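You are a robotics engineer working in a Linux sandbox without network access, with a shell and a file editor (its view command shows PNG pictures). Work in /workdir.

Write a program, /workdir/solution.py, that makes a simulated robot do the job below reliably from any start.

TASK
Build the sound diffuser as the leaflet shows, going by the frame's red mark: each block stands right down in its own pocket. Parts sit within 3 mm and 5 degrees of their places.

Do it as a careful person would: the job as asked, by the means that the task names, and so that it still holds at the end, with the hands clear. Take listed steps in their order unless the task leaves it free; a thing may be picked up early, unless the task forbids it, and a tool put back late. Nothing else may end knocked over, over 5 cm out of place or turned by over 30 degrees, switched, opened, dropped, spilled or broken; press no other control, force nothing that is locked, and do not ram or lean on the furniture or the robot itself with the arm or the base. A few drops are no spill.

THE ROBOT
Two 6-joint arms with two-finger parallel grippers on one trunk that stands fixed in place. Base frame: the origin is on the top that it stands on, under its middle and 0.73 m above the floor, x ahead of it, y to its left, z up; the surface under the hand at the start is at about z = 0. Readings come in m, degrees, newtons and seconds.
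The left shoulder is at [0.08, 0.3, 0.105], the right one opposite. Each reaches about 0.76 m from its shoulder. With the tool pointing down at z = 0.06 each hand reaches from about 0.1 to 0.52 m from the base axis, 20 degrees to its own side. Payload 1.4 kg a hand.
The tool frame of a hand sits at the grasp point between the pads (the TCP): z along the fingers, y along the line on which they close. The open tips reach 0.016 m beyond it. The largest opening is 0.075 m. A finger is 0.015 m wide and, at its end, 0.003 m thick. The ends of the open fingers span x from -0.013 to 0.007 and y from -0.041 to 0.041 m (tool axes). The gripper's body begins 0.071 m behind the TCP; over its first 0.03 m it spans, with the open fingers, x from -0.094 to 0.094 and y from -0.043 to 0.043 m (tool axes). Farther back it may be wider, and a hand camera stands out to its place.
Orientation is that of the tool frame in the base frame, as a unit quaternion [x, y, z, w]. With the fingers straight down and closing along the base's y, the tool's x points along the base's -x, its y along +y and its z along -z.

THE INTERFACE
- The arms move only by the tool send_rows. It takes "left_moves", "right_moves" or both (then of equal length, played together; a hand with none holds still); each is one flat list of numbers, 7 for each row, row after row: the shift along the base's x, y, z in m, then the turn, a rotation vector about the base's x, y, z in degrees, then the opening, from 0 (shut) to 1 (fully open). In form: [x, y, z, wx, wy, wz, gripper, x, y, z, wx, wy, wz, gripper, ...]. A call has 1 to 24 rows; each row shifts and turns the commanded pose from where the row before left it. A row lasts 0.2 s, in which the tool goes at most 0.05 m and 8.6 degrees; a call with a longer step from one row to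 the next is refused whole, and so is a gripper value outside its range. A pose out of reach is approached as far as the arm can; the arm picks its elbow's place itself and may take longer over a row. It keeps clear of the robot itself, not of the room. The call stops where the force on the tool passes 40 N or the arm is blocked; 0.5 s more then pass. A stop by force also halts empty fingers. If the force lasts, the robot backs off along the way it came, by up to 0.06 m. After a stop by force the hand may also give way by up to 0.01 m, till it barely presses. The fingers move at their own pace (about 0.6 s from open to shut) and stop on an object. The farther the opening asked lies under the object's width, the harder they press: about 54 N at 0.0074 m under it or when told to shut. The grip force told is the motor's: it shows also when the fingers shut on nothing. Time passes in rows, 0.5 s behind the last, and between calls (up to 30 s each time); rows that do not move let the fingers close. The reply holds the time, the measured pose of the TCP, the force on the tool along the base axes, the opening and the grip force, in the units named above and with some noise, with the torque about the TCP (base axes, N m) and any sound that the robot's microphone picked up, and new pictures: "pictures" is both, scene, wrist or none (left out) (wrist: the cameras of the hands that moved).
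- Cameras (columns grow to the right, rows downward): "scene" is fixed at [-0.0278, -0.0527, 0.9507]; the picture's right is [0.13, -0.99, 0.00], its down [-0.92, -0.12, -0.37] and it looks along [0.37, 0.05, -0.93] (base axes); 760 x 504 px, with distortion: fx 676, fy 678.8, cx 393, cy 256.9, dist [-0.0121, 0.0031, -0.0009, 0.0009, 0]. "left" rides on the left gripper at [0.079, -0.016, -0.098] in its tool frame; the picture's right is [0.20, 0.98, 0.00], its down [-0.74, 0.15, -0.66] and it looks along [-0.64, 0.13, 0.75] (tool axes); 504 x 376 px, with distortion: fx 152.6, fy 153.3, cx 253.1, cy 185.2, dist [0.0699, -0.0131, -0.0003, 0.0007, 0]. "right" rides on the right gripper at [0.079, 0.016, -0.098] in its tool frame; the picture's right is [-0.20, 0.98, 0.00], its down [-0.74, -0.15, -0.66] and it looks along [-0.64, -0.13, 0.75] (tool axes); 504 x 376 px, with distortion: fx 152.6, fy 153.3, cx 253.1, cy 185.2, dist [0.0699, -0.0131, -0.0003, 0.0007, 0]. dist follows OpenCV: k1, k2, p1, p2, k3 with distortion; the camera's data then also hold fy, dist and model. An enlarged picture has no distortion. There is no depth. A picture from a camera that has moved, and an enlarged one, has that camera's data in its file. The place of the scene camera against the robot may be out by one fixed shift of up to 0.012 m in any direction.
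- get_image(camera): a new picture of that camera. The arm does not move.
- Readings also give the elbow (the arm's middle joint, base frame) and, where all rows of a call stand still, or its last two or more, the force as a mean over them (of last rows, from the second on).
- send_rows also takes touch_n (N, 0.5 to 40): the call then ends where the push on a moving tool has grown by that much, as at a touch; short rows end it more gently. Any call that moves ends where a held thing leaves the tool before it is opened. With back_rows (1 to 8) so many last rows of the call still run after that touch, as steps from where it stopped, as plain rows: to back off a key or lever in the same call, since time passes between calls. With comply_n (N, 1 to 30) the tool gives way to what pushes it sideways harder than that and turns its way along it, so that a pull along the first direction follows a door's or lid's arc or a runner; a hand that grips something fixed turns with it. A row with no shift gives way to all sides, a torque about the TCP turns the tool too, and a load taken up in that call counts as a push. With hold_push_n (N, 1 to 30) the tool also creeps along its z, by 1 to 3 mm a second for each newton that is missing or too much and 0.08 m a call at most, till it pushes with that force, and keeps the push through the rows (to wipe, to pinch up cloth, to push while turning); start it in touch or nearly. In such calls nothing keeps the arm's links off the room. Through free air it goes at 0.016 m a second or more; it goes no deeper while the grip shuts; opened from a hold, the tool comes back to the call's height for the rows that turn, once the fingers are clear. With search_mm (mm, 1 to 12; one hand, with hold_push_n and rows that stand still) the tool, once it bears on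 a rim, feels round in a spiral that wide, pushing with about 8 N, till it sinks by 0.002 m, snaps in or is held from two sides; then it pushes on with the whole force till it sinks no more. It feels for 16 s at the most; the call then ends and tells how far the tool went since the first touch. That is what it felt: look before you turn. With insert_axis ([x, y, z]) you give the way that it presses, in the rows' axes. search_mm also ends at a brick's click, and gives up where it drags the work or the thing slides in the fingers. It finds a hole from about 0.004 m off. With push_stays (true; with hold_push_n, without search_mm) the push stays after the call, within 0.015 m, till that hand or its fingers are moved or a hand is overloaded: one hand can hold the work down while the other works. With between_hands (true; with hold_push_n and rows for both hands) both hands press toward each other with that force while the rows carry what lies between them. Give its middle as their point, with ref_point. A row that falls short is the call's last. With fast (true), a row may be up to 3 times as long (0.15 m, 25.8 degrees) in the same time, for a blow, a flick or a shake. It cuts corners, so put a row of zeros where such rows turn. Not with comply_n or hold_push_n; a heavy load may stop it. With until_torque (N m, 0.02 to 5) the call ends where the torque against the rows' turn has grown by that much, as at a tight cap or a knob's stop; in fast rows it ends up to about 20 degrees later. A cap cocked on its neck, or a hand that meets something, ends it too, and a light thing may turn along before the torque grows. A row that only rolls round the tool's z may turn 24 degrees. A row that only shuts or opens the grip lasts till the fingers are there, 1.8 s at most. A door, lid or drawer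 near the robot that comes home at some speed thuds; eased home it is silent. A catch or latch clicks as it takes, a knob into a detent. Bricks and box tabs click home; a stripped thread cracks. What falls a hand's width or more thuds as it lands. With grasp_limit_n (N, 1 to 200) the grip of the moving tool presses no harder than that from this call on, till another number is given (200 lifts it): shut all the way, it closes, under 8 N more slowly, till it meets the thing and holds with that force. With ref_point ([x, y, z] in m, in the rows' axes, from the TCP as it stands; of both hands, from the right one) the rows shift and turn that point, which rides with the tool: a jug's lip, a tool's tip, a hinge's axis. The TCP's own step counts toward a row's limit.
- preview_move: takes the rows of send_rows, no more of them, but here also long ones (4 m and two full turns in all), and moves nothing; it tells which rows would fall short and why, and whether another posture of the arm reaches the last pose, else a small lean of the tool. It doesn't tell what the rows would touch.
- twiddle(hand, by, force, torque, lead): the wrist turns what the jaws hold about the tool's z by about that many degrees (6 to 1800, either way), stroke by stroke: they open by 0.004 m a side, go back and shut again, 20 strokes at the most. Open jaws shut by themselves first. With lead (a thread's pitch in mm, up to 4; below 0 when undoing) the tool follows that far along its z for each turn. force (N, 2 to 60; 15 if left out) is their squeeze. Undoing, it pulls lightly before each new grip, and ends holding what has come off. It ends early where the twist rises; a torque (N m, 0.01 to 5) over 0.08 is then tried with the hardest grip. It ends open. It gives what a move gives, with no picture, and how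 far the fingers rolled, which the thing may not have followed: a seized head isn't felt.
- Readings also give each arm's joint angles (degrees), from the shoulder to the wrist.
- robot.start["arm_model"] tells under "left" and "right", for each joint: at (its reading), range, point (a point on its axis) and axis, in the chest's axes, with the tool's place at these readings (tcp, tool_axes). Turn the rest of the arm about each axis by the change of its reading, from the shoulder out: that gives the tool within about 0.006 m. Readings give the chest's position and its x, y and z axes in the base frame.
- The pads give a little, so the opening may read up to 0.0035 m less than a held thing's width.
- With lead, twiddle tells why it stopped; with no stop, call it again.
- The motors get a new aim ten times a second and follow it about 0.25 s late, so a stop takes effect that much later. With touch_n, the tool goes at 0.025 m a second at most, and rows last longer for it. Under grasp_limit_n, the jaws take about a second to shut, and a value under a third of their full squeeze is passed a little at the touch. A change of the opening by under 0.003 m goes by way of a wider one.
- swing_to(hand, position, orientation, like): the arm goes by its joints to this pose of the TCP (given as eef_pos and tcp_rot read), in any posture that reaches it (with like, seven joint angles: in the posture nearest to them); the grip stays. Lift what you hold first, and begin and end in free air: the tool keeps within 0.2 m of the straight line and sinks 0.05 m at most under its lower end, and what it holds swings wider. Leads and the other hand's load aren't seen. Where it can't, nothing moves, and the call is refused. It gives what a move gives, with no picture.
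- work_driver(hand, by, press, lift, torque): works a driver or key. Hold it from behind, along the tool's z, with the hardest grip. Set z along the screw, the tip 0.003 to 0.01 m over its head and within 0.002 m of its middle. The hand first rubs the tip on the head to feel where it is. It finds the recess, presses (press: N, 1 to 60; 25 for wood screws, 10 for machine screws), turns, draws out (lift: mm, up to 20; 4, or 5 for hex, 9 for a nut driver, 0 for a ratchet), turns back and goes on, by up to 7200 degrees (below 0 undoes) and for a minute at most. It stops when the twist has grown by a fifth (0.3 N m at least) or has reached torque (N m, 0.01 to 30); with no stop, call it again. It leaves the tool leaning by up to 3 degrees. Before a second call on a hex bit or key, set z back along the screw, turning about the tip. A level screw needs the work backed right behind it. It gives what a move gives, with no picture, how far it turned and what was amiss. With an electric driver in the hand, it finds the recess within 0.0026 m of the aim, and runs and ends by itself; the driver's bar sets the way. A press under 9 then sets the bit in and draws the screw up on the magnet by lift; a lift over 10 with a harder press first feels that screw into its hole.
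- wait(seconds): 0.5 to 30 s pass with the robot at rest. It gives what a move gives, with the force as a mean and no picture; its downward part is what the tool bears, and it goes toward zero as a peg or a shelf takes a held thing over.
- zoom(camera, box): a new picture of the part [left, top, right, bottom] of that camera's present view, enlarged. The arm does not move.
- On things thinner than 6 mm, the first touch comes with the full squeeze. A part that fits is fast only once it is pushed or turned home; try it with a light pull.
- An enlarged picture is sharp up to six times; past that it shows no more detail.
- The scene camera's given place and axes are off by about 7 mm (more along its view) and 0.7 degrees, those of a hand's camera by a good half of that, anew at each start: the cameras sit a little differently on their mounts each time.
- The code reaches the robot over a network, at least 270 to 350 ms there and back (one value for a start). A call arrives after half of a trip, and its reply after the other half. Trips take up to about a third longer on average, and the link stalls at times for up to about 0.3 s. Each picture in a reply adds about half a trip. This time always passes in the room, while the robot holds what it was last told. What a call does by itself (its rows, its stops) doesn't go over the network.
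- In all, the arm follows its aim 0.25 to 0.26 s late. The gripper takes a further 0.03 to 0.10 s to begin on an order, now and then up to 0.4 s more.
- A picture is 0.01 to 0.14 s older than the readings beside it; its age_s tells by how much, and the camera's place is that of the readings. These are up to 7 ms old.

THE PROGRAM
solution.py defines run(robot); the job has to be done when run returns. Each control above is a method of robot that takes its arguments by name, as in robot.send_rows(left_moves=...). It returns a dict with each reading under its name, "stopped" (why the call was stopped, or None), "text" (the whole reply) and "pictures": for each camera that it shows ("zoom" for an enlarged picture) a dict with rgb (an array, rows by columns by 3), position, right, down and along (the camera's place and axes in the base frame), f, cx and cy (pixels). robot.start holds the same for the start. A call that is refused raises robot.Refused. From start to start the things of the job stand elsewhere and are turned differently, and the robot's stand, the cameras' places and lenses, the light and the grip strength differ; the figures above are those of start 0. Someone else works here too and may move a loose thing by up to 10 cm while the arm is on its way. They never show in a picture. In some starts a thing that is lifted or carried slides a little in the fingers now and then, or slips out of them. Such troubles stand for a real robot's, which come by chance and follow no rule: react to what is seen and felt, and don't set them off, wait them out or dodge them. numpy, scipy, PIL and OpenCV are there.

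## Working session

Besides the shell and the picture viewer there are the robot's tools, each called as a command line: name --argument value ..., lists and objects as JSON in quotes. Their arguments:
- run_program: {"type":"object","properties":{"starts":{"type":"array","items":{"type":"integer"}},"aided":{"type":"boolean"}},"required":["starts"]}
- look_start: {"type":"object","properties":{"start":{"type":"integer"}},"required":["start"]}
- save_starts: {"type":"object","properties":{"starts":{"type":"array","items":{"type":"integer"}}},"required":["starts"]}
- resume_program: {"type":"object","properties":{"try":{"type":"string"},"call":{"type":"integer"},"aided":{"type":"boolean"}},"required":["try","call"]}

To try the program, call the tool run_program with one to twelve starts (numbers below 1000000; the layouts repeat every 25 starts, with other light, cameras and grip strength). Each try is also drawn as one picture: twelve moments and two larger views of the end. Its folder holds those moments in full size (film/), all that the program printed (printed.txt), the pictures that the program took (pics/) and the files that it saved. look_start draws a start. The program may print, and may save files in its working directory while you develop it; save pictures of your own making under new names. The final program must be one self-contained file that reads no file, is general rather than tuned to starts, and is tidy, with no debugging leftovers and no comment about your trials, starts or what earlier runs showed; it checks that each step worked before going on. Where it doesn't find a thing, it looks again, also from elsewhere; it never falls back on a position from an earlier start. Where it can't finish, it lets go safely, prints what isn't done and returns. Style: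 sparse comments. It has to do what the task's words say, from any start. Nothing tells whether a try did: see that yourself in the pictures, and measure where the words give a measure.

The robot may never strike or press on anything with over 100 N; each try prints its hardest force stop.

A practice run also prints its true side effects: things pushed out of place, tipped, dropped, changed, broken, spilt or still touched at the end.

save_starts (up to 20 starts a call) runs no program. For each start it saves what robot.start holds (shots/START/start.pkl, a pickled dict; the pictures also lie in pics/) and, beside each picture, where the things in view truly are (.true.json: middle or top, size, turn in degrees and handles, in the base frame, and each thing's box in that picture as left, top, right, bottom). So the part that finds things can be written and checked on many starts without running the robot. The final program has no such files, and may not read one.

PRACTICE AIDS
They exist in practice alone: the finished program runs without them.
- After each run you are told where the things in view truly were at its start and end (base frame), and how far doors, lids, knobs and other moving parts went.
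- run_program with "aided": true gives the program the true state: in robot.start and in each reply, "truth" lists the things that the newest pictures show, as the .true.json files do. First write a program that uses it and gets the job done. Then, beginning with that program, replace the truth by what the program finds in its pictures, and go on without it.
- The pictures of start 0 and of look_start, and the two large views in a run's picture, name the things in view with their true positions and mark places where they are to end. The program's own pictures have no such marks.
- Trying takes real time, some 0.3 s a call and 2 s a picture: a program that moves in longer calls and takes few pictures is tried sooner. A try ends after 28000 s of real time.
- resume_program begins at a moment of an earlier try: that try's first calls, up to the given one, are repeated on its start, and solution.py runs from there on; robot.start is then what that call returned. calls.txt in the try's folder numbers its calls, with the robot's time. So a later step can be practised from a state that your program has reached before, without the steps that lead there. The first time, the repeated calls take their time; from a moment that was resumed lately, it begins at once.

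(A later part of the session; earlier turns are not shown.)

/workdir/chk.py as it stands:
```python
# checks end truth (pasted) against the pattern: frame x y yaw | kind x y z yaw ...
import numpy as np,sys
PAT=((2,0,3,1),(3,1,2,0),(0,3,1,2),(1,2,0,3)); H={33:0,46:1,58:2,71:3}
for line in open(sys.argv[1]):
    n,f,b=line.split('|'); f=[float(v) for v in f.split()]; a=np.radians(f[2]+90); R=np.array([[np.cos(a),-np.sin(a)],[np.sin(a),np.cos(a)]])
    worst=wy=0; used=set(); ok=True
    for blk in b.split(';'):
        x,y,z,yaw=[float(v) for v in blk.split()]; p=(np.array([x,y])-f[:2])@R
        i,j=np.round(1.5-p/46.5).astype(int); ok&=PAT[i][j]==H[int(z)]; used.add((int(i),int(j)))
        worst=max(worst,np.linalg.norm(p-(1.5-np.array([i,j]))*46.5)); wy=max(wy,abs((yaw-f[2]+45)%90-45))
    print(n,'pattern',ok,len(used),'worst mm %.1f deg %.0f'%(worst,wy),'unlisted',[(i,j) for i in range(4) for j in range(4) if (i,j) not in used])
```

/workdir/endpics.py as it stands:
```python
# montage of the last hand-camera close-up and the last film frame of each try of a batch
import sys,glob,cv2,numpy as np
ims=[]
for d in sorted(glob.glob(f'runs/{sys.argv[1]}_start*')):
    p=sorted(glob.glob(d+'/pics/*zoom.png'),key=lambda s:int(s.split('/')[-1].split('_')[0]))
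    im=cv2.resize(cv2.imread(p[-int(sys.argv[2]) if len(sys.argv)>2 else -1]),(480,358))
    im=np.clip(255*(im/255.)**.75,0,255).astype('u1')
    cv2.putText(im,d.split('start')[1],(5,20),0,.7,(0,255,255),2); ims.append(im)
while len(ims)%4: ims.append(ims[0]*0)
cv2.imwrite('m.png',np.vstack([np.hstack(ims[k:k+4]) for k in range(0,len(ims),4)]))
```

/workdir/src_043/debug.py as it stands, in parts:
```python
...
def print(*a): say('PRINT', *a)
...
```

View /workdir/m.png

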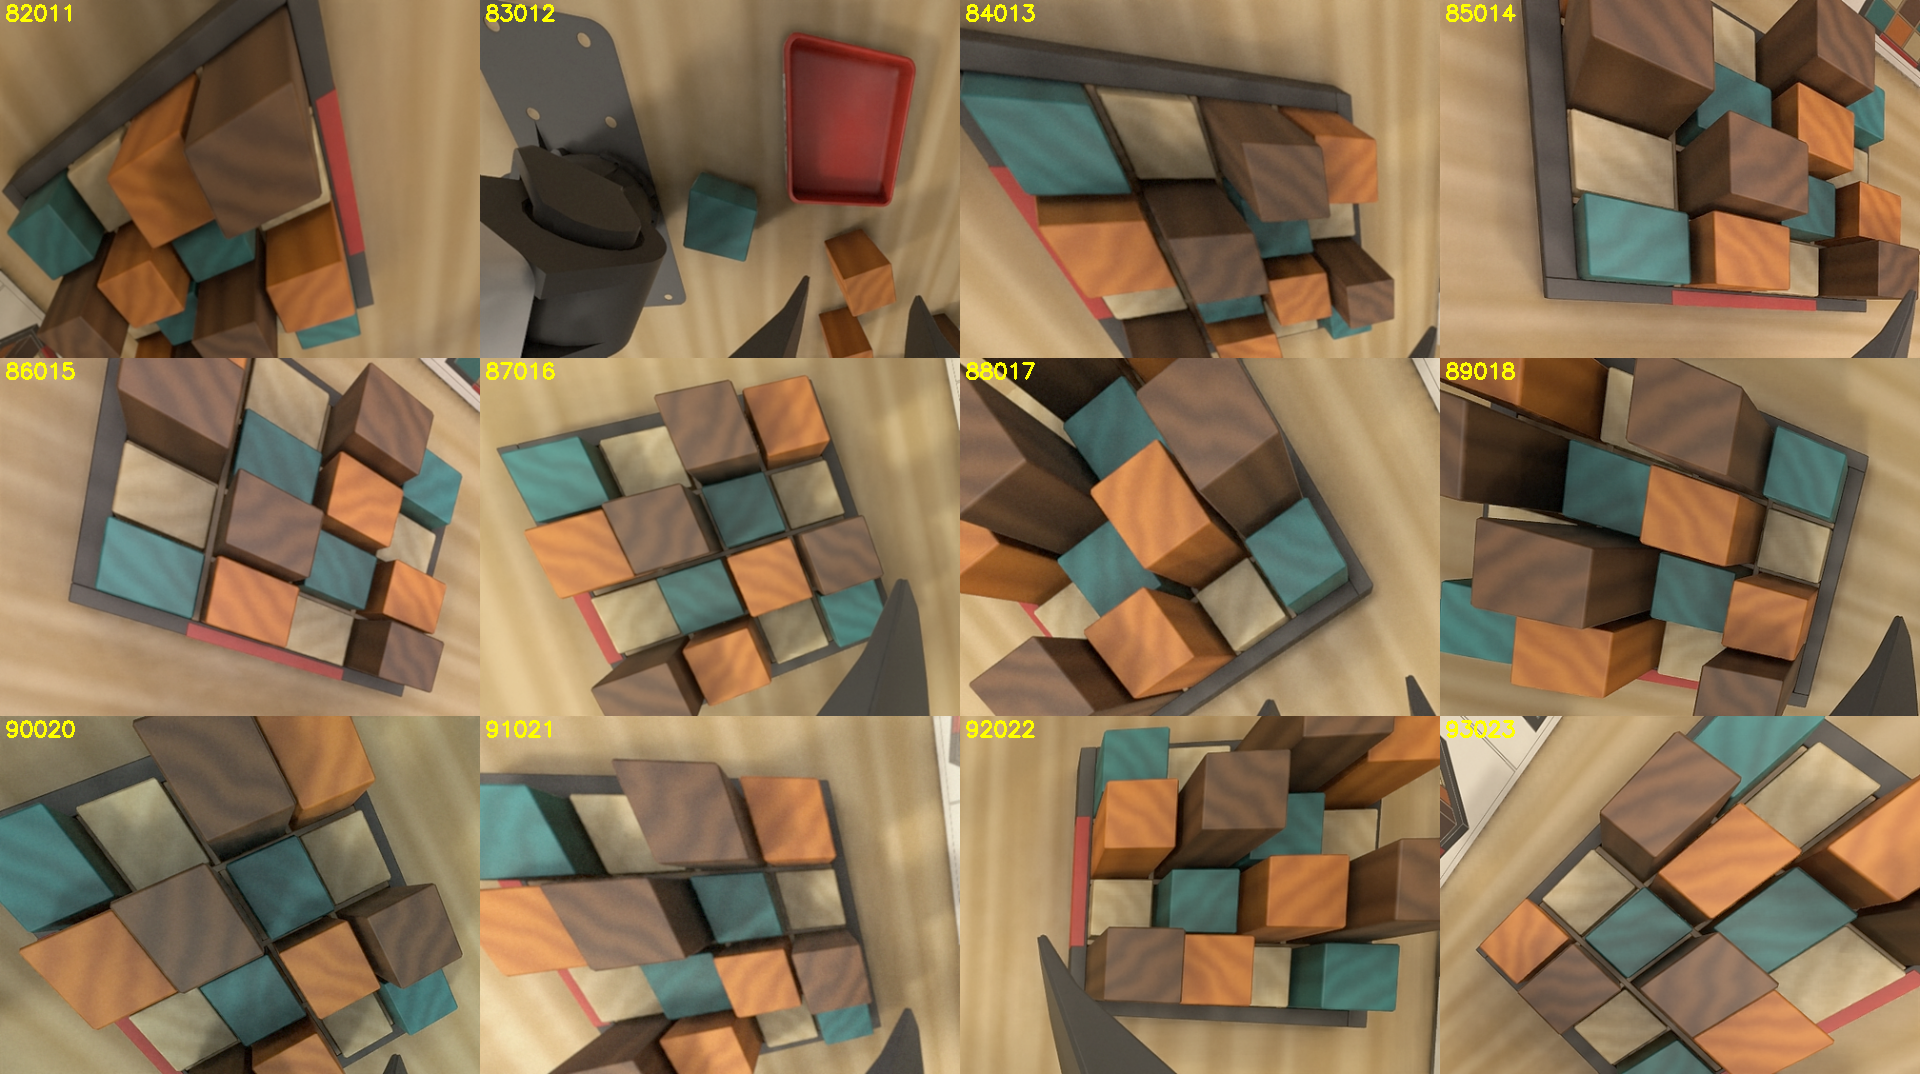

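run_program --starts '[94024,95012,96000,97002,98004,99006,100008,101010,102014,103016,104018,105020]' --aided false

```text
start 94024: the program ran to its end; ended at 691 s after 419 calls; force stops 0; side effects: none; picture: runs/047_start94024/film.png
truly, at the start (base frame, m): diffuser frame middle [0.324, -0.073, 0.016], turned -91.0 degrees; short block middle [0.168, -0.086, 0.015], turned -52.0 degrees; short block middle [0.122, 0.039, 0.015], turned -164.0 degrees; short block middle [0.556, 0.169, 0.015], turned 145.0 degrees; short block middle [0.398, 0.104, 0.015], turned -71.0 degrees; medium block middle [0.369, -0.242, 0.028], turned -113.0 degrees; medium block middle [0.267, -0.236, 0.028], turned -123.0 degrees; medium block middle [0.112, 0.127, 0.028], turned -68.0 degrees; medium block middle [0.291, -0.337, 0.028], turned -103.0 degrees; long block middle [0.439, -0.234, 0.04], turned -16.0 degrees; long block middle [0.303, 0.09, 0.04], turned -76.0 degrees; long block middle [0.271, 0.176, 0.04], turned -97.0 degrees; long block middle [0.37, -0.31, 0.04], turned -88.0 degrees; extra long block middle [0.45, -0.358, 0.053], turned -101.0 degrees; extra long block middle [0.199, -0.315, 0.053], turned -117.0 degrees; extra long block middle [0.47, 0.108, 0.053], turned -83.0 degrees
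truly, at the end (base frame, m): diffuser frame middle [0.324, -0.073, 0.016], turned -91.0 degrees; short block middle [0.302, -0.003, 0.033], turned -1.0 degrees; short block middle [0.253, -0.096, 0.033], turned 179.0 degrees; short block middle [0.346, -0.144, 0.033], turned 89.0 degrees; short block middle [0.394, -0.051, 0.033], turned -91.0 degrees; medium block middle [0.393, -0.145, 0.046], turned -91.0 degrees; medium block middle [0.256, -0.001, 0.046], turned -92.0 degrees; medium block middle [0.348, -0.05, 0.046], turned -1.0 degrees; medium block middle [0.3, -0.096, 0.046], turned -91.0 degrees; long block middle [0.3, -0.143, 0.058], turned -1.0 degrees; long block middle [0.396, -0.005, 0.058], turned -92.0 degrees; long block middle [0.347, -0.097, 0.058], turned -91.0 degrees; long block middle [0.255, -0.049, 0.058], turned -1.0 degrees; extra long block middle [0.253, -0.142, 0.071], turned -91.0 degrees; extra long block middle [0.394, -0.098, 0.071], turned -91.0 degrees; extra long block middle [0.301, -0.049, 0.071], turned -91.0 degrees
All sixteen blocks stand in their pockets.

start 95012: the program ran to its end; ended at 685 s after 440 calls; force stops 0; side effects: none; picture: runs/047_start95012/film.png
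truly, at the start (base frame, m): diffuser frame middle [0.238, -0.028, 0.016], turned -92.0 degrees; short block middle [0.063, -0.078, 0.015], turned 106.0 degrees; short block middle [0.138, 0.137, 0.015], turned -55.0 degrees; short block middle [0.413, 0.249, 0.015], turned -91.0 degrees; short block middle [0.325, 0.14, 0.015], turned -97.0 degrees; medium block middle [0.344, -0.206, 0.028], turned -78.0 degrees; medium block middle [0.265, -0.188, 0.028], turned -130.0 degrees; medium block middle [0.172, 0.244, 0.028], turned -107.0 degrees; medium block middle [0.155, -0.29, 0.028], turned -75.0 degrees; long block middle [0.395, -0.138, 0.04], turned -80.0 degrees; long block middle [0.252, 0.16, 0.04], turned -78.0 degrees; long block middle [0.255, 0.255, 0.04], turned -71.0 degrees; long block middle [0.361, -0.297, 0.04], turned -96.0 degrees; extra long block middle [0.444, -0.291, 0.053], turned -115.0 degrees; extra long block middle [0.084, -0.145, 0.053], turned -87.0 degrees; extra long block middle [0.402, 0.072, 0.053], turned -81.0 degrees
truly, at the end (base frame, m): diffuser frame middle [0.238, -0.028, 0.016], turned -92.0 degrees; short block middle [0.167, -0.048, 0.033], turned 88.0 degrees; short block middle [0.309, -0.007, 0.033], turned -2.0 degrees; short block middle [0.218, 0.043, 0.033], turned -93.0 degrees; short block middle [0.258, -0.099, 0.033], turned -92.0 degrees; medium block middle [0.171, 0.045, 0.046], turned -2.0 degrees; medium block middle [0.305, -0.1, 0.046], turned -92.0 degrees; medium block middle [0.262, -0.005, 0.046], turned -2.0 degrees; medium block middle [0.214, -0.05, 0.046], turned 87.0 degrees; long block middle [0.169, -0.001, 0.058], turned -2.0 degrees; long block middle [0.212, -0.097, 0.058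], turned -92.0 degrees; long block middle [0.26, -0.052, 0.058], turned -92.0 degrees; long block middle [0.311, 0.04, 0.058], turned -2.0 degrees; extra long block middle [0.165, -0.095, 0.071], turned -92.0 degrees; extra long block middle [0.307, -0.054, 0.071], turned -2.0 degrees; extra long block middle [0.264, 0.041, 0.071], turned -92.0 degrees
All sixteen blocks stand in their pockets.

start 96000: the program ran to its end; ended at 719 s after 445 calls; force stops 0; side effects: none; picture: runs/047_start96000/film.png
truly, at the start (base frame, m): diffuser frame middle [0.275, 0.037, 0.016], turned -89.0 degrees; short block middle [0.177, -0.158, 0.015], turned -58.0 degrees; short block middle [0.113, 0.113, 0.015], turned -77.0 degrees; short block middle [0.413, 0.343, 0.015], turned -94.0 degrees; short block middle [0.436, 0.119, 0.015], turned -107.0 degrees; medium block middle [0.458, -0.029, 0.028], turned -91.0 degrees; medium block middle [0.394, -0.152, 0.028], turned -103.0 degrees; medium block middle [0.157, 0.288, 0.028], turned -114.0 degrees; medium block middle [0.312, -0.253, 0.028], turned -77.0 degrees; long block middle [0.474, -0.106, 0.04], turned 72.0 degrees; long block middle [0.316, 0.208, 0.04], turned -95.0 degrees; long block middle [0.323, 0.301, 0.04], turned -107.0 degrees; long block middle [0.393, -0.256, 0.04], turned -102.0 degrees; extra long block middle [0.482, -0.246, 0.053], turned -96.0 degrees; extra long block middle [0.231, -0.254, 0.053], turned -70.0 degrees; extra long block middle [0.448, 0.197, 0.053], turned 27.0 degrees
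truly, at the end (base frame, m): diffuser frame middle [0.275, 0.037, 0.016], turned -89.0 degrees; short block middle [0.206, 0.012, 0.033], turned -89.0 degrees; short block middle [0.3, -0.032, 0.033], turned -88.0 degrees; short block middle [0.25, 0.106, 0.033], turned -179.0 degrees; short block middle [0.345, 0.062, 0.033], turned -89.0 degrees; medium block middle [0.298, 0.061, 0.046], turned -88.0 degrees; medium block middle [0.347, -0.032, 0.046], turned -88.0 degrees; medium block middle [0.203, 0.105, 0.046], turned -179.0 degrees; medium block middle [0.252, 0.014, 0.046], turned -89.0 degrees; long block middle [0.204, 0.059, 0.058], turned 91.0 degrees; long block middle [0.343, 0.109, 0.058], turned -89.0 degrees; long block middle [0.253, -0.033, 0.058], turned -179.0 degrees; long block middle [0.299, 0.014, 0.058], turned -89.0 degrees; extra long block middle [0.345, 0.015, 0.071], turned -89.0 degrees; extra long block middle [0.207, -0.035, 0.071], turned 2.0 degrees; extra long block middle [0.297, 0.108, 0.071], turned 1.0 degrees
long block: a block is not where it was
All sixteen blocks stand in their pockets.

start 97002: the program ran to its end; ended at 714 s after 436 calls; force stops 0; side effects: none; picture: runs/047_start97002/film.png
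truly, at the start (base frame, m): diffuser frame middle [0.299, 0.031, 0.016], turned -86.0 degrees; short block middle [0.163, -0.139, 0.015], turned -96.0 degrees; short block middle [0.133, 0.14, 0.015], turned -82.0 degrees; short block middle [0.436, 0.28, 0.015], turned 71.0 degrees; short block middle [0.375, 0.183, 0.015], turned -92.0 degrees; medium block middle [0.364, -0.169, 0.028], turned -104.0 degrees; medium block middle [0.279, -0.144, 0.028], turned -94.0 degrees; medium block middle [0.146, 0.283, 0.028], turned -169.0 degrees; medium block middle [0.237, -0.25, 0.028], turned -48.0 degrees; long block middle [0.456, -0.108, 0.04], turned -86.0 degrees; long block middle [0.292, 0.187, 0.04], turned -96.0 degrees; long block middle [0.257, 0.316, 0.04], turned -74.0 degrees; long block middle [0.404, -0.275, 0.04], turned 159.0 degrees; extra long block middle [0.462, -0.201, 0.053], turned -100.0 degrees; extra long block middle [0.147, -0.216, 0.053], turned -77.0 degrees; extra long block middle [0.46, 0.198, 0.053], turned -97.0 degrees
truly, at the end (base frame, m): diffuser frame middle [0.299, 0.031, 0.016], turned -86.0 degrees; short block middle [0.231, 0.003, 0.033], turned -86.0 degrees; short block middle [0.326, -0.038, 0.033], turned -87.0 degrees; short block middle [0.271, 0.099, 0.033], turned 4.0 degrees; short block middle [0.368, 0.059, 0.033], turned -86.0 degrees; medium block middle [0.277, 0.006, 0.046], turned -86.0 degrees; medium block middle [0.373, -0.035, 0.046], turned -87.0 degrees; medium block middle [0.225, 0.096, 0.046], turned -176.0 degrees; medium block middle [0.32, 0.056, 0.046], turned 4.0 degrees; long block middle [0.324, 0.009, 0.058], turned -86.0 degrees; long block middle [0.364, 0.105, 0.058], turned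 -87.0 degrees; long block middle [0.28, -0.041, 0.058], turned -176.0 degrees; long block middle [0.228, 0.049, 0.058], turned -176.0 degrees; extra long block middle [0.233, -0.044, 0.071], turned -86.0 degrees; extra long block middle [0.37, 0.012, 0.071], turned -86.0 degrees; extra long block middle [0.318, 0.102, 0.071], turned -86.0 degrees
All sixteen blocks stand in their pockets.

start 98004: the program ran to its end; ended at 594 s after 403 calls; force stops 0; side effects: none; picture: runs/047_start98004/film.png
truly, at the start (base frame, m): diffuser frame middle [0.323, -0.07, 0.016], turned -90.0 degrees; short block middle [0.168, -0.228, 0.015], turned -81.0 degrees; short block middle [0.107, 0.029, 0.015], turned -116.0 degrees; short block middle [0.496, 0.184, 0.015], turned -98.0 degrees; short block middle [0.387, 0.088, 0.015], turned -85.0 degrees; medium block middle [0.366, -0.234, 0.028], turned -93.0 degrees; medium block middle [0.256, -0.227, 0.028], turned -76.0 degrees; medium block middle [0.105, 0.118, 0.028], turned -90.0 degrees; medium block middle [0.274, -0.303, 0.028], turned -45.0 degrees; long block middle [0.444, -0.258, 0.04], turned 158.0 degrees; long block middle [0.31, 0.107, 0.04], turned -85.0 degrees; long block middle [0.281, 0.193, 0.04], turned -99.0 degrees; long block middle [0.388, -0.385, 0.04], turned 138.0 degrees; extra long block middle [0.467, -0.335, 0.053], turned -94.0 degrees; extra long block middle [0.172, -0.332, 0.053], turned -84.0 degrees; extra long block middle [0.458, 0.08, 0.053], turned 142.0 degrees
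truly, at the end (base frame, m): diffuser frame middle [0.323, -0.07, 0.016], turned -90.0 degrees; short block middle [0.393, -0.047, 0.033], turned -90.0 degrees; short block middle [0.299, 0.0, 0.033], turned -90.0 degrees; short block middle [0.253, -0.094, 0.033], turned 179.0 degrees; short block middle [0.346, -0.14, 0.033], turned -90.0 degrees; medium block middle [0.393, -0.14, 0.046], turned -90.0 degrees; medium block middle [0.253, 0.0, 0.046], turned 0.0 degrees; medium block middle [0.299, -0.093, 0.046], turned -91.0 degrees; medium block middle [0.346, -0.047, 0.046], turned 0.0 degrees; long block middle [0.299, -0.14, 0.058], turned -180.0 degrees; long block middle [0.393, 0.0, 0.058], turned -90.0 degrees; long block middle [0.346, -0.093, 0.058], turned -91.0 degrees; long block middle [0.253, -0.047, 0.058], turned -180.0 degrees; extra long block middle [0.393, -0.093, 0.071], turned -90.0 degrees; extra long block middle [0.252, -0.14, 0.071], turned 0.0 degrees; extra long block middle [0.3, -0.047, 0.071], turned 180.0 degrees
short block: it has slid in the fingers
medium block: it has slid in the fingers
All sixteen blocks stand in their pockets.

start 99006: the program ran to its end; ended at 713 s after 447 calls; force stops 0; side effects: none; picture: runs/047_start99006/film.png
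truly, at the start (base frame, m): diffuser frame middle [0.338, 0.021, 0.016], turned -88.0 degrees; short block middle [0.154, -0.098, 0.015], turned 77.0 degrees; short block middle [0.184, 0.114, 0.015], turned -97.0 degrees; short block middle [0.463, 0.273, 0.015], turned -101.0 degrees; short block middle [0.364, 0.189, 0.015], turned -141.0 degrees; medium block middle [0.368, -0.167, 0.028], turned -81.0 degrees; medium block middle [0.296, -0.158, 0.028], turned -112.0 degrees; medium block middle [0.231, 0.296, 0.028], turned -89.0 degrees; medium block middle [0.266, -0.234, 0.028], turned 91.0 degrees; long block middle [0.448, -0.127, 0.04], turned -84.0 degrees; long block middle [0.284, 0.198, 0.04], turned -75.0 degrees; long block middle [0.303, 0.314, 0.04], turned -75.0 degrees; long block middle [0.406, -0.257, 0.04], turned -27.0 degrees; extra long block middle [0.489, -0.203, 0.053], turned -108.0 degrees; extra long block middle [0.186, -0.204, 0.053], turned -96.0 degrees; extra long block middle [0.438, 0.175, 0.053], turned 118.0 degrees
truly, at the end (base frame, m): diffuser frame middle [0.338, 0.021, 0.016], turned -88.0 degrees; short block middle [0.268, -0.005, 0.033], turned 92.0 degrees; short block middle [0.312, 0.09, 0.033], turned -88.0 degrees; short block middle [0.407, 0.048, 0.033], turned -88.0 degrees; short block middle [0.363, -0.048, 0.033], turned -178.0 degrees; medium block middle [0.411, -0.046, 0.046], turned -88.0 degrees; medium block middle [0.316, -0.003, 0.046], turned -178.0 degrees; medium block middle [0.36, 0.046, 0.046], turned 92.0 degrees; long block middle [0.267, 0.043, 0.058], turned -88.0 degrees; long block middle [0.406, 0.094, 0.058], turned -88.0 degrees; long block middle [0.362, -0.001, 0.058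], turned -89.0 degrees; long block middle [0.317, -0.05, 0.058], turned 2.0 degrees; extra long block middle [0.409, 0.0, 0.071], turned -88.0 degrees; extra long block middle [0.271, -0.051, 0.071], turned -88.0 degrees; extra long block middle [0.313, 0.044, 0.071], turned 92.0 degrees; extra long block middle [0.359, 0.092, 0.071], turned -88.0 degrees
All sixteen blocks stand in their pockets.

start 100008: the program ran to its end; ended at 789 s after 482 calls; force stops 0; side effects: none; picture: runs/047_start100008/film.png
truly, at the start (base frame, m): diffuser frame middle [0.322, -0.058, 0.016], turned -91.0 degrees; short block middle [0.211, 0.097, 0.015], turned -115.0 degrees; short block middle [0.454, 0.197, 0.015], turned 11.0 degrees; short block middle [0.353, 0.09, 0.015], turned -78.0 degrees; medium block middle [0.374, -0.213, 0.028], turned -105.0 degrees; medium block middle [0.299, -0.201, 0.028], turned -88.0 degrees; medium block middle [0.132, 0.184, 0.028], turned 128.0 degrees; medium block middle [0.345, -0.28, 0.028], turned -101.0 degrees; long block middle [0.457, -0.225, 0.04], turned 74.0 degrees; long block middle [0.289, 0.086, 0.04], turned -89.0 degrees; long block middle [0.303, 0.202, 0.04], turned -80.0 degrees; long block middle [0.378, -0.358, 0.04], turned -128.0 degrees; extra long block middle [0.477, -0.308, 0.053], turned -51.0 degrees; extra long block middle [0.215, -0.353, 0.053], turned -120.0 degrees; extra long block middle [0.448, 0.099, 0.053], turned -84.0 degrees; extra long block middle [0.37, 0.159, 0.053], turned -161.0 degrees
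truly, at the end (base frame, m): diffuser frame middle [0.322, -0.058, 0.016], turned -91.0 degrees; short block middle [0.3, 0.013, 0.033], turned 89.0 degrees; short block middle [0.393, -0.036, 0.033], turned 179.0 degrees; short block middle [0.344, -0.129, 0.033], turned -1.0 degrees; short block middle [0.252, -0.08, 0.033], turned -91.0 degrees; medium block middle [0.299, -0.081, 0.046], turned -91.0 degrees; medium block middle [0.254, 0.014, 0.046], turned -1.0 degrees; medium block middle [0.346, -0.036, 0.046], turned 89.0 degrees; medium block middle [0.391, -0.13, 0.046], turned -91.0 degrees; long block middle [0.394, 0.01, 0.058], turned 89.0 degrees; long block middle [0.253, -0.033, 0.058], turned -91.0 degrees; long block middle [0.346, -0.082, 0.058], turned -92.0 degrees; long block middle [0.298, -0.128, 0.058], turned -91.0 degrees; extra long block middle [0.251, -0.127, 0.071], turned -1.0 degrees; extra long block middle [0.392, -0.083, 0.071], turned -91.0 degrees; extra long block middle [0.299, -0.034, 0.071], turned -91.0 degrees
long block: it has slid in the fingers
extra long block: stopped in row 7 (left hand): the held thing left the tool; the commanded pose is now the measured one
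All sixteen blocks stand in their pockets.

start 101010: the program ran to its end; ended at 659 s after 407 calls; force stops 0; side effects: none; picture: runs/047_start101010/film.png
truly, at the start (base frame, m): diffuser frame middle [0.311, 0.03, 0.016], turned -92.0 degrees; short block middle [0.186, -0.154, 0.015], turned -82.0 degrees; short block middle [0.099, 0.071, 0.015], turned -74.0 degrees; short block middle [0.381, 0.368, 0.015], turned 155.0 degrees; short block middle [0.38, 0.184, 0.015], turned -101.0 degrees; medium block middle [0.386, -0.123, 0.028], turned 97.0 degrees; medium block middle [0.285, -0.144, 0.028], turned -87.0 degrees; medium block middle [0.148, 0.22, 0.028], turned 66.0 degrees; medium block middle [0.335, -0.23, 0.028], turned -109.0 degrees; long block middle [0.469, -0.063, 0.04], turned 179.0 degrees; long block middle [0.3, 0.178, 0.04], turned -77.0 degrees; long block middle [0.306, 0.267, 0.04], turned -98.0 degrees; long block middle [0.456, -0.162, 0.04], turned -109.0 degrees; extra long block middle [0.487, -0.244, 0.053], turned -122.0 degrees; extra long block middle [0.09, -0.095, 0.053], turned -88.0 degrees; extra long block middle [0.476, 0.165, 0.053], turned -100.0 degrees
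truly, at the end (base frame, m): diffuser frame middle [0.311, 0.03, 0.016], turned -92.0 degrees; short block middle [0.331, -0.042, 0.033], turned -92.0 degrees; short block middle [0.239, 0.01, 0.033], turned -92.0 degrees; short block middle [0.382, 0.05, 0.033], turned 88.0 degrees; short block middle [0.29, 0.101, 0.033], turned -92.0 degrees; medium block middle [0.286, 0.008, 0.046], turned 88.0 degrees; medium block middle [0.378, -0.043, 0.046], turned -93.0 degrees; medium block middle [0.244, 0.103, 0.046], turned 178.0 degrees; medium block middle [0.335, 0.052, 0.046], turned -92.0 degrees; long block middle [0.333, 0.005, 0.058], turned 178.0 degrees; long block middle [0.285, -0.039, 0.058], turned -93.0 degrees; long block middle [0.384, 0.097, 0.058], turned -93.0 degrees; long block middle [0.241, 0.056, 0.058], turned -92.0 degrees; extra long block middle [0.38, 0.004, 0.071], turned -92.0 degrees; extra long block middle [0.238, -0.038, 0.071], turned -92.0 degrees; extra long block middle [0.337, 0.099, 0.071], turned -92.0 degrees
All sixteen blocks stand in their pockets.

start 102014: the program ran to its end; ended at 784 s after 473 calls; force stops 0; side effects: none; picture: runs/047_start102014/film.png
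truly, at the start (base frame, m): diffuser frame middle [0.343, -0.004, 0.016], turned -87.0 degrees; short block middle [0.184, -0.159, 0.015], turned -24.0 degrees; short block middle [0.179, 0.001, 0.015], turned -42.0 degrees; short block middle [0.542, 0.247, 0.015], turned -9.0 degrees; short block middle [0.348, 0.153, 0.015], turned -85.0 degrees; medium block middle [0.365, -0.17, 0.028], turned -77.0 degrees; medium block middle [0.187, -0.085, 0.028], turned -92.0 degrees; medium block middle [0.192, 0.197, 0.028], turned 167.0 degrees; medium block middle [0.256, -0.165, 0.028], turned -84.0 degrees; long block middle [0.465, -0.209, 0.04], turned -115.0 degrees; long block middle [0.285, 0.16, 0.04], turned -86.0 degrees; long block middle [0.303, 0.27, 0.04], turned -91.0 degrees; long block middle [0.398, -0.297, 0.04], turned -178.0 degrees; extra long block middle [0.481, -0.296, 0.053], turned 127.0 degrees; extra long block middle [0.221, -0.257, 0.053], turned -85.0 degrees; extra long block middle [0.456, 0.157, 0.053], turned -96.0 degrees
truly, at the end (base frame, m): diffuser frame middle [0.343, -0.004, 0.016], turned -87.0 degrees; short block middle [0.412, 0.023, 0.033], turned -87.0 degrees; short block middle [0.369, -0.074, 0.033], turned -87.0 degrees; short block middle [0.274, -0.031, 0.033], turned -88.0 degrees; short block middle [0.317, 0.064, 0.033], turned -87.0 degrees; medium block middle [0.416, -0.071, 0.046], turned -87.0 degrees; medium block middle [0.321, -0.029, 0.046], turned -88.0 degrees; medium block middle [0.365, 0.02, 0.046], turned -177.0 degrees; medium block middle [0.27, 0.062, 0.046], turned 3.0 degrees; long block middle [0.368, -0.027, 0.058], turned -87.0 degrees; long block middle [0.323, -0.075, 0.058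], turned -87.0 degrees; long block middle [0.41, 0.069, 0.058], turned -88.0 degrees; long block middle [0.272, 0.016, 0.058], turned -87.0 degrees; extra long block middle [0.319, 0.018, 0.071], turned -177.0 degrees; extra long block middle [0.414, -0.025, 0.071], turned -87.0 degrees; extra long block middle [0.363, 0.067, 0.071], turned -88.0 degrees
long block: a block is not where it was
All sixteen blocks stand in their pockets.

start 103016: the program ran to its end; ended at 747 s after 519 calls; force stops 0; side effects: none; picture: runs/047_start103016/film.png
truly, at the start (base frame, m): diffuser frame middle [0.31, -0.065, 0.016], turned -84.0 degrees; short block middle [0.187, -0.245, 0.015], turned 64.0 degrees; short block middle [0.176, 0.098, 0.015], turned -54.0 degrees; short block middle [0.478, 0.167, 0.015], turned -75.0 degrees; short block middle [0.381, 0.095, 0.015], turned -79.0 degrees; medium block middle [0.481, -0.165, 0.028], turned -85.0 degrees; medium block middle [0.318, -0.223, 0.028], turned -120.0 degrees; medium block middle [0.072, 0.08, 0.028], turned 144.0 degrees; medium block middle [0.309, -0.345, 0.028], turned -102.0 degrees; long block middle [0.473, -0.231, 0.04], turned -6.0 degrees; long block middle [0.312, 0.092, 0.04], turned -76.0 degrees; long block middle [0.263, 0.174, 0.04], turned -119.0 degrees; long block middle [0.394, -0.353, 0.04], turned -112.0 degrees; extra long block middle [0.483, -0.333, 0.053], turned -83.0 degrees; extra long block middle [0.196, -0.319, 0.053], turned -107.0 degrees; extra long block middle [0.478, 0.038, 0.053], turned -98.0 degrees
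truly, at the end (base frame, m): diffuser frame middle [0.31, -0.065, 0.016], turned -84.0 degrees; short block middle [0.28, 0.002, 0.033], turned 95.0 degrees; short block middle [0.378, -0.035, 0.033], turned -84.0 degrees; short block middle [0.34, -0.133, 0.033], turned -85.0 degrees; short block middle [0.242, -0.096, 0.033], turned -174.0 degrees; medium block middle [0.289, -0.091, 0.046], turned 5.0 degrees; medium block middle [0.234, -0.002, 0.046], turned -84.0 degrees; medium block middle [0.331, -0.04, 0.046], turned -175.0 degrees; medium block middle [0.387, -0.128, 0.046], turned -85.0 degrees; long block middle [0.238, -0.049, 0.058], turned 5.0 degrees; long block middle [0.373, 0.011, 0.058], turned -84.0 degrees; long block middle [0.335, -0.086, 0.058], turned -174.0 degrees; long block middle [0.294, -0.138, 0.058], turned -84.0 degrees; extra long block middle [0.326, 0.007, 0.071], turned -84.0 degrees; extra long block middle [0.247, -0.142, 0.071], turned -84.0 degrees; extra long block middle [0.382, -0.082, 0.071], turned -84.0 degrees
All sixteen blocks stand in their pockets.

start 104018: the program ran to its end; ended at 622 s after 396 calls; force stops 0; side effects: none; picture: runs/047_start104018/film.png
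truly, at the start (base frame, m): diffuser frame middle [0.301, -0.374, 0.016], turned -87.0 degrees; short block middle [0.164, -0.557, 0.015], turned -109.0 degrees; short block middle [0.204, -0.22, 0.015], turned -97.0 degrees; short block middle [0.456, -0.118, 0.015], turned -90.0 degrees; short block middle [0.44, -0.21, 0.015], turned 66.0 degrees; medium block middle [0.384, -0.541, 0.028], turned -92.0 degrees; medium block middle [0.289, -0.528, 0.028], turned -106.0 degrees; medium block middle [0.122, -0.128, 0.028], turned -119.0 degrees; medium block middle [0.305, -0.62, 0.028], turned -106.0 degrees; long block middle [0.474, -0.401, 0.04], turned -75.0 degrees; long block middle [0.306, -0.211, 0.04], turned -76.0 degrees; long block middle [0.295, -0.1, 0.04], turned -108.0 degrees; long block middle [0.395, -0.62, 0.04], turned -152.0 degrees; extra long block middle [0.479, -0.653, 0.053], turned -82.0 degrees; extra long block middle [0.083, -0.464, 0.053], turned 50.0 degrees; extra long block middle [0.467, -0.299, 0.053], turned 24.0 degrees
truly, at the end (base frame, m): diffuser frame middle [0.301, -0.374, 0.016], turned -87.0 degrees; short block middle [0.328, -0.443, 0.033], turned -87.0 degrees; short block middle [0.232, -0.4, 0.033], turned -177.0 degrees; short block middle [0.37, -0.347, 0.033], turned -87.0 degrees; short block middle [0.275, -0.305, 0.033], turned 93.0 degrees; medium block middle [0.279, -0.398, 0.046], turned -88.0 degrees; medium block middle [0.374, -0.44, 0.046], turned -87.0 degrees; medium block middle [0.324, -0.35, 0.046], turned -177.0 degrees; medium block middle [0.228, -0.307, 0.046], turned -88.0 degrees; long block middle [0.23, -0.353, 0.058], turned -88.0 degrees; long block middle [0.368, -0.301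, 0.058], turned -88.0 degrees; long block middle [0.281, -0.445, 0.058], turned -177.0 degrees; long block middle [0.326, -0.396, 0.058], turned -88.0 degrees; extra long block middle [0.277, -0.352, 0.071], turned 3.0 degrees; extra long block middle [0.234, -0.447, 0.071], turned 93.0 degrees; extra long block middle [0.372, -0.394, 0.071], turned 3.0 degrees
All sixteen blocks stand in their pockets.

start 105020: the program ran to its end; ended at 733 s after 451 calls; force stops 0; side effects: none; picture: runs/047_start105020/film.png
truly, at the start (base frame, m): diffuser frame middle [0.28, -0.369, 0.016], turned -102.0 degrees; short block middle [0.083, -0.529, 0.015], turned -18.0 degrees; short block middle [0.164, -0.2, 0.015], turned -87.0 degrees; short block middle [0.381, -0.057, 0.015], turned -98.0 degrees; short block middle [0.452, -0.275, 0.015], turned -94.0 degrees; medium block middle [0.376, -0.55, 0.028], turned -80.0 degrees; medium block middle [0.301, -0.553, 0.028], turned -84.0 degrees; medium block middle [0.202, -0.131, 0.028], turned -36.0 degrees; medium block middle [0.256, -0.655, 0.028], turned -112.0 degrees; long block middle [0.446, -0.477, 0.04], turned -91.0 degrees; long block middle [0.309, -0.199, 0.04], turned -97.0 degrees; long block middle [0.302, -0.109, 0.04], turned -93.0 degrees; long block middle [0.369, -0.687, 0.04], turned 137.0 degrees; extra long block middle [0.468, -0.621, 0.053], turned -91.0 degrees; extra long block middle [0.176, -0.617, 0.053], turned -120.0 degrees; extra long block middle [0.456, -0.203, 0.053], turned -111.0 degrees
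truly, at the end (base frame, m): diffuser frame middle [0.28, -0.369, 0.016], turned -102.0 degrees; short block middle [0.272, -0.296, 0.033], turned 79.0 degrees; short block middle [0.206, -0.378, 0.033], turned 168.0 degrees; short block middle [0.288, -0.442, 0.033], turned 168.0 degrees; short block middle [0.353, -0.361, 0.033], turned -102.0 degrees; medium block middle [0.307, -0.351, 0.046], turned -12.0 degrees; medium block middle [0.226, -0.287, 0.046], turned -12.0 degrees; medium block middle [0.334, -0.452, 0.046], turned -102.0 degrees; medium block middle [0.252, -0.387, 0.046], turned -102.0 degrees; long block middle [0.216, -0.332, 0.058], turned -12.0 degrees; long block middle [0.363, -0.315, 0.058], turned -102.0 degrees; long block middle [0.243, -0.433, 0.058], turned 168.0 degrees; long block middle [0.298, -0.397, 0.058], turned 169.0 degrees; extra long block middle [0.343, -0.407, 0.071], turned -102.0 degrees; extra long block middle [0.197, -0.423, 0.071], turned -101.0 degrees; extra long block middle [0.262, -0.342, 0.071], turned 168.0 degrees
long block: the grip has failed
extra long block: stopped in row 7 (right hand): the held thing left the tool; the commanded pose is now the measured one
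All sixteen blocks stand in their pockets.
```

```bash
cd /workdir && cat > e047.txt <<'E'
94024|324 -73 -91|302 -3 33 -1;253 -96 33 179;346 -144 33 89;394 -51 33 -91;393 -145 46 -91;256 -1 46 -92;348 -50 46 -1;300 -96 46 -91;300 -143 58 -1;396 -5 58 -92;347 -97 58 -91;255 -49 58 -1;253 -142 71 -91;394 -98 71 -91;301 -49 71 -91
95012|238 -28 -92|167 -48 33 88;309 -7 33 -2;218 43 33 -93;258 -99 33 -92;171 45 46 -2;305 -100 46 -92;262 -5 46 -2;214 -50 46 87;169 -1 58 -2;212 -97 58 -92;260 -52 58 -92;311 40 58 -2;165 -95 71 -92;307 -54 71 -2;264 41 71 -92
96000|275 37 -89|206 12 33 -89;300 -32 33 -88;250 106 33 -179;345 62 33 -89;298 61 46 -88;347 -32 46 -88;203 105 46 -179;252 14 46 -89;204 59 58 91;343 109 58 -89;253 -33 58 -179;299 14 58 -89;345 15 71 -89;207 -35 71 2;297 108 71 1
97002|299 31 -86|231 3 33 -86;326 -38 33 -87;271 99 33 4;368 59 33 -86;277 6 46 -86;373 -35 46 -87;225 96 46 -176;320 56 46 4;324 9 58 -86;364 105 58 -87;280 -41 58 -176;228 49 58 -176;233 -44 71 -86;370 12 71 -86;318 102 71 -86
98004|323 -70 -90|393 -47 33 -90;299 0 33 -90;253 -94 33 179;346 -140 33 -90;393 -140 46 -90;253 0 46 0;299 -93 46 -91;346 -47 46 0;299 -140 58 -180;393 0 58 -90;346 -93 58 -91;253 -47 58 -180;393 -93 71 -90;252 -140 71 0;300 -47 71 180
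99006|338 21 -88|268 -5 33 92;312 90 33 -88;407 48 33 -88;363 -48 33 -178;411 -46 46 -88;316 -3 46 -178;360 46 46 92;267 43 58 -88;406 94 58 -88;362 -1 58 -89;317 -50 58 2;409 0 71 -88;271 -51 71 -88;313 44 71 92;359 92 71 -88
100008|322 -58 -91|300 13 33 89;393 -36 33 179;344 -129 33 -1;252 -80 33 -91;299 -81 46 -91;254 14 46 -1;346 -36 46 89;391 -130 46 -91;394 10 58 89;253 -33 58 -91;346 -82 58 -92;298 -128 58 -91;251 -127 71 -1;392 -83 71 -91;299 -34 71 -91
101010|311 30 -92|331 -42 33 -92;239 10 33 -92;382 50 33 88;290 101 33 -92;286 8 46 88;378 -43 46 -93;244 103 46 178;335 52 46 -92;333 5 58 178;285 -39 58 -93;384 97 58 -93;241 56 58 -92;380 4 71 -92;238 -38 71 -92;337 99 71 -92
102014|343 -4 -87|412 23 33 -87;369 -74 33 -87;274 -31 33 -88;317 64 33 -87;416 -71 46 -87;321 -29 46 -88;365 20 46 -177;270 62 46 3;368 -27 58 -87;323 -75 58 -87;410 69 58 -88;272 16 58 -87;319 18 71 -177;414 -25 71 -87;363 67 71 -88
103016|310 -65 -84|280 2 33 95;378 -35 33 -84;340 -133 33 -85;242 -96 33 -174;289 -91 46 5;234 -2 46 -84;331 -40 46 -175;387 -128 46 -85;238 -49 58 5;373 11 58 -84;335 -86 58 -174;294 -138 58 -84;326 7 71 -84;247 -142 71 -84;382 -82 71 -84
104018|301 -374 -87|328 -443 33 -87;232 -400 33 -177;370 -347 33 -87;275 -305 33 93;279 -398 46 -88;374 -440 46 -87;324 -350 46 -177;228 -307 46 -88;230 -353 58 -88;368 -301 58 -88;281 -445 58 -177;326 -396 58 -88;277 -352 71 3;234 -447 71 93;372 -394 71 3
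105020|280 -369 -102|272 -296 33 79;206 -378 33 168;288 -442 33 168;353 -361 33 -102;307 -351 46 -12;226 -287 46 -12;334 -452 46 -102;252 -387 46 -102;216 -332 58 -12;363 -315 58 -102;243 -433 58 168;298 -397 58 169;343 -407 71 -102;197 -423 71 -101;262 -342 71 168
E
python3 chk.py e047.txt; python3 endpics.py 047
```

```text
94024 pattern True 15 worst mm 1.3 deg 1 unlisted [(1, 0)]
95012 pattern True 15 worst mm 1.3 deg 1 unlisted [(2, 1)]
96000 pattern True 15 worst mm 1.2 deg 1 unlisted [(2, 1)]
97002 pattern True 15 worst mm 1.5 deg 1 unlisted [(2, 1)]
98004 pattern True 15 worst mm 1.3 deg 1 unlisted [(1, 0)]
99006 pattern True 15 worst mm 1.3 deg 1 unlisted [(3, 0)]
100008 pattern True 15 worst mm 1.2 deg 1 unlisted [(1, 0)]
101010 pattern True 15 worst mm 1.7 deg 1 unlisted [(2, 1)]
102014 pattern True 15 worst mm 1.8 deg 1 unlisted [(3, 3)]
103016 pattern True 15 worst mm 1.2 deg 1 unlisted [(2, 1)]
104018 pattern True 15 worst mm 1.4 deg 1 unlisted [(1, 0)]
105020 pattern True 15 worst mm 1.2 deg 1 unlisted [(1, 0)]
```

View /workdir/m.png

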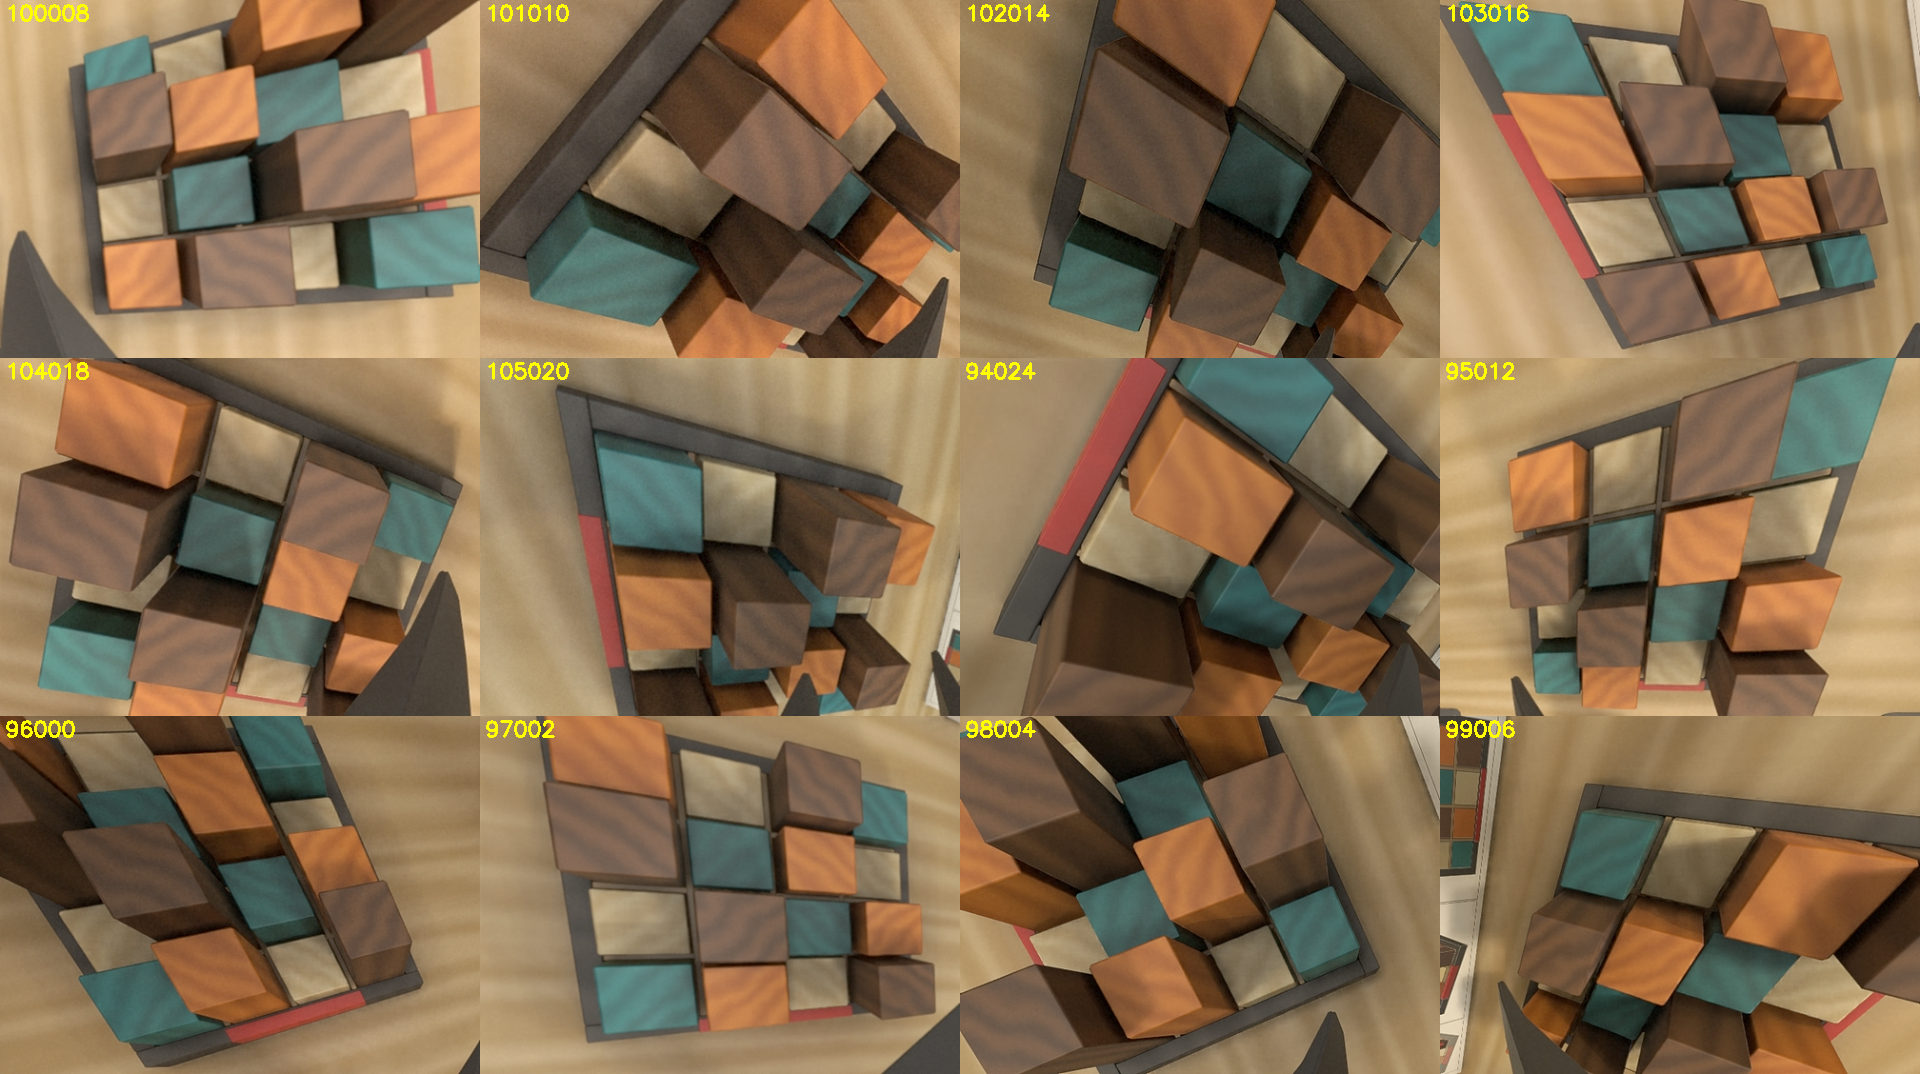

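```bash
cd /workdir && for d in runs/043_start* runs/044_start* runs/047_start*; do cmp -s $d/solution.py solution.py || echo "differs $d"; done; echo compared
grep -nE "^(import|from) " solution.py
echo "--- file access / debug leftovers:"; grep -nE "open\(|pickle|imwrite|imread|np\.(load|save)|truth|DEBUG|debug|TODO|[0-9]{5,}" solution.py | head
echo "--- outcomes:"; cat runs/043_start*/printed.txt runs/044_start*/printed.txt runs/047_start*/printed.txt | sed -E 's/^(short|medium|long|extra long) block: //; s/row [0-9]+ \((left|right) hand\)/row/' | sort | uniq -c | sort -rn
echo "--- tries with a drop:"; grep -l "left the tool" runs/04[347]_start*/printed.txt | wc -l
echo "--- tries with a slide:"; grep -l "slid in" runs/04[347]_start*/printed.txt | wc -l
echo "--- 83012:"; cat runs/044_start83012/printed.txt
python3 -c "import ast;ast.parse(open('solution.py').read());print('parses')"; sed -n 1,25p solution.py; sed -n '/^def run/,$p' solution.py
```

```text
compared
6:import itertools
7:import math
8:import re
10:import cv2
11:import numpy as np
12:from scipy.spatial import KDTree
13:from scipy.spatial.transform import Rotation
--- file access / debug leftovers:
1124:                            np.array([125, 45, 145, 84, 50, 112]) * RAD, (20000, 6))
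--- outcomes:
     35 All sixteen blocks stand in their pockets.
     11 a block is not where it was
     10 it has slid in the fingers
      9 stopped in row: the held thing left the tool; the commanded pose is now the measured one
      5 no way to move it is found
      2 the grip has failed
      2 the block is not made out in the hand
      1 the frame was not where it had been
      1 the block is not made out
      1 no clear way
      1 Blocks that are not in their pockets: medium, long, long, long, long, extra long, extra long, extra long, extra long
--- tries with a drop:
7
--- tries with a slide:
9
--- 83012:
medium block: a block is not where it was
medium block: no way to move it is found
medium block: no way to move it is found
medium block: no way to move it is found
medium block: no way to move it is found
medium block: no way to move it is found
Blocks that are not in their pockets: medium, long, long, long, long, extra long, extra long, extra long, extra long
parses
"""Builds the sound diffuser: sixteen blocks, each into its pocket of the frame, from the shortest to the longest.

The hands' cameras find the frame and the blocks by fitting their shapes to edges and colours. Every fit also
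corrects the arms' and cameras' errors, and every pick and placement is checked in a new picture.
"""
import itertools
import math
import re

import cv2
import numpy as np
from scipy.spatial import KDTree
from scipy.spatial.transform import Rotation

RAD = math.pi / 180
HANDS = ("left", "right")
OTHER = dict(left="right", right="left")
X, Y, Z = range(3)
RANDOM = np.random.default_rng(0)


# ---------------------------------------------------------------- poses

def pose(R=None, p=(0, 0, 0)):
    R, p = np.eye(3) if R is None else R, np.asarray(p)
def run(robot):
    Job(robot).work()
```

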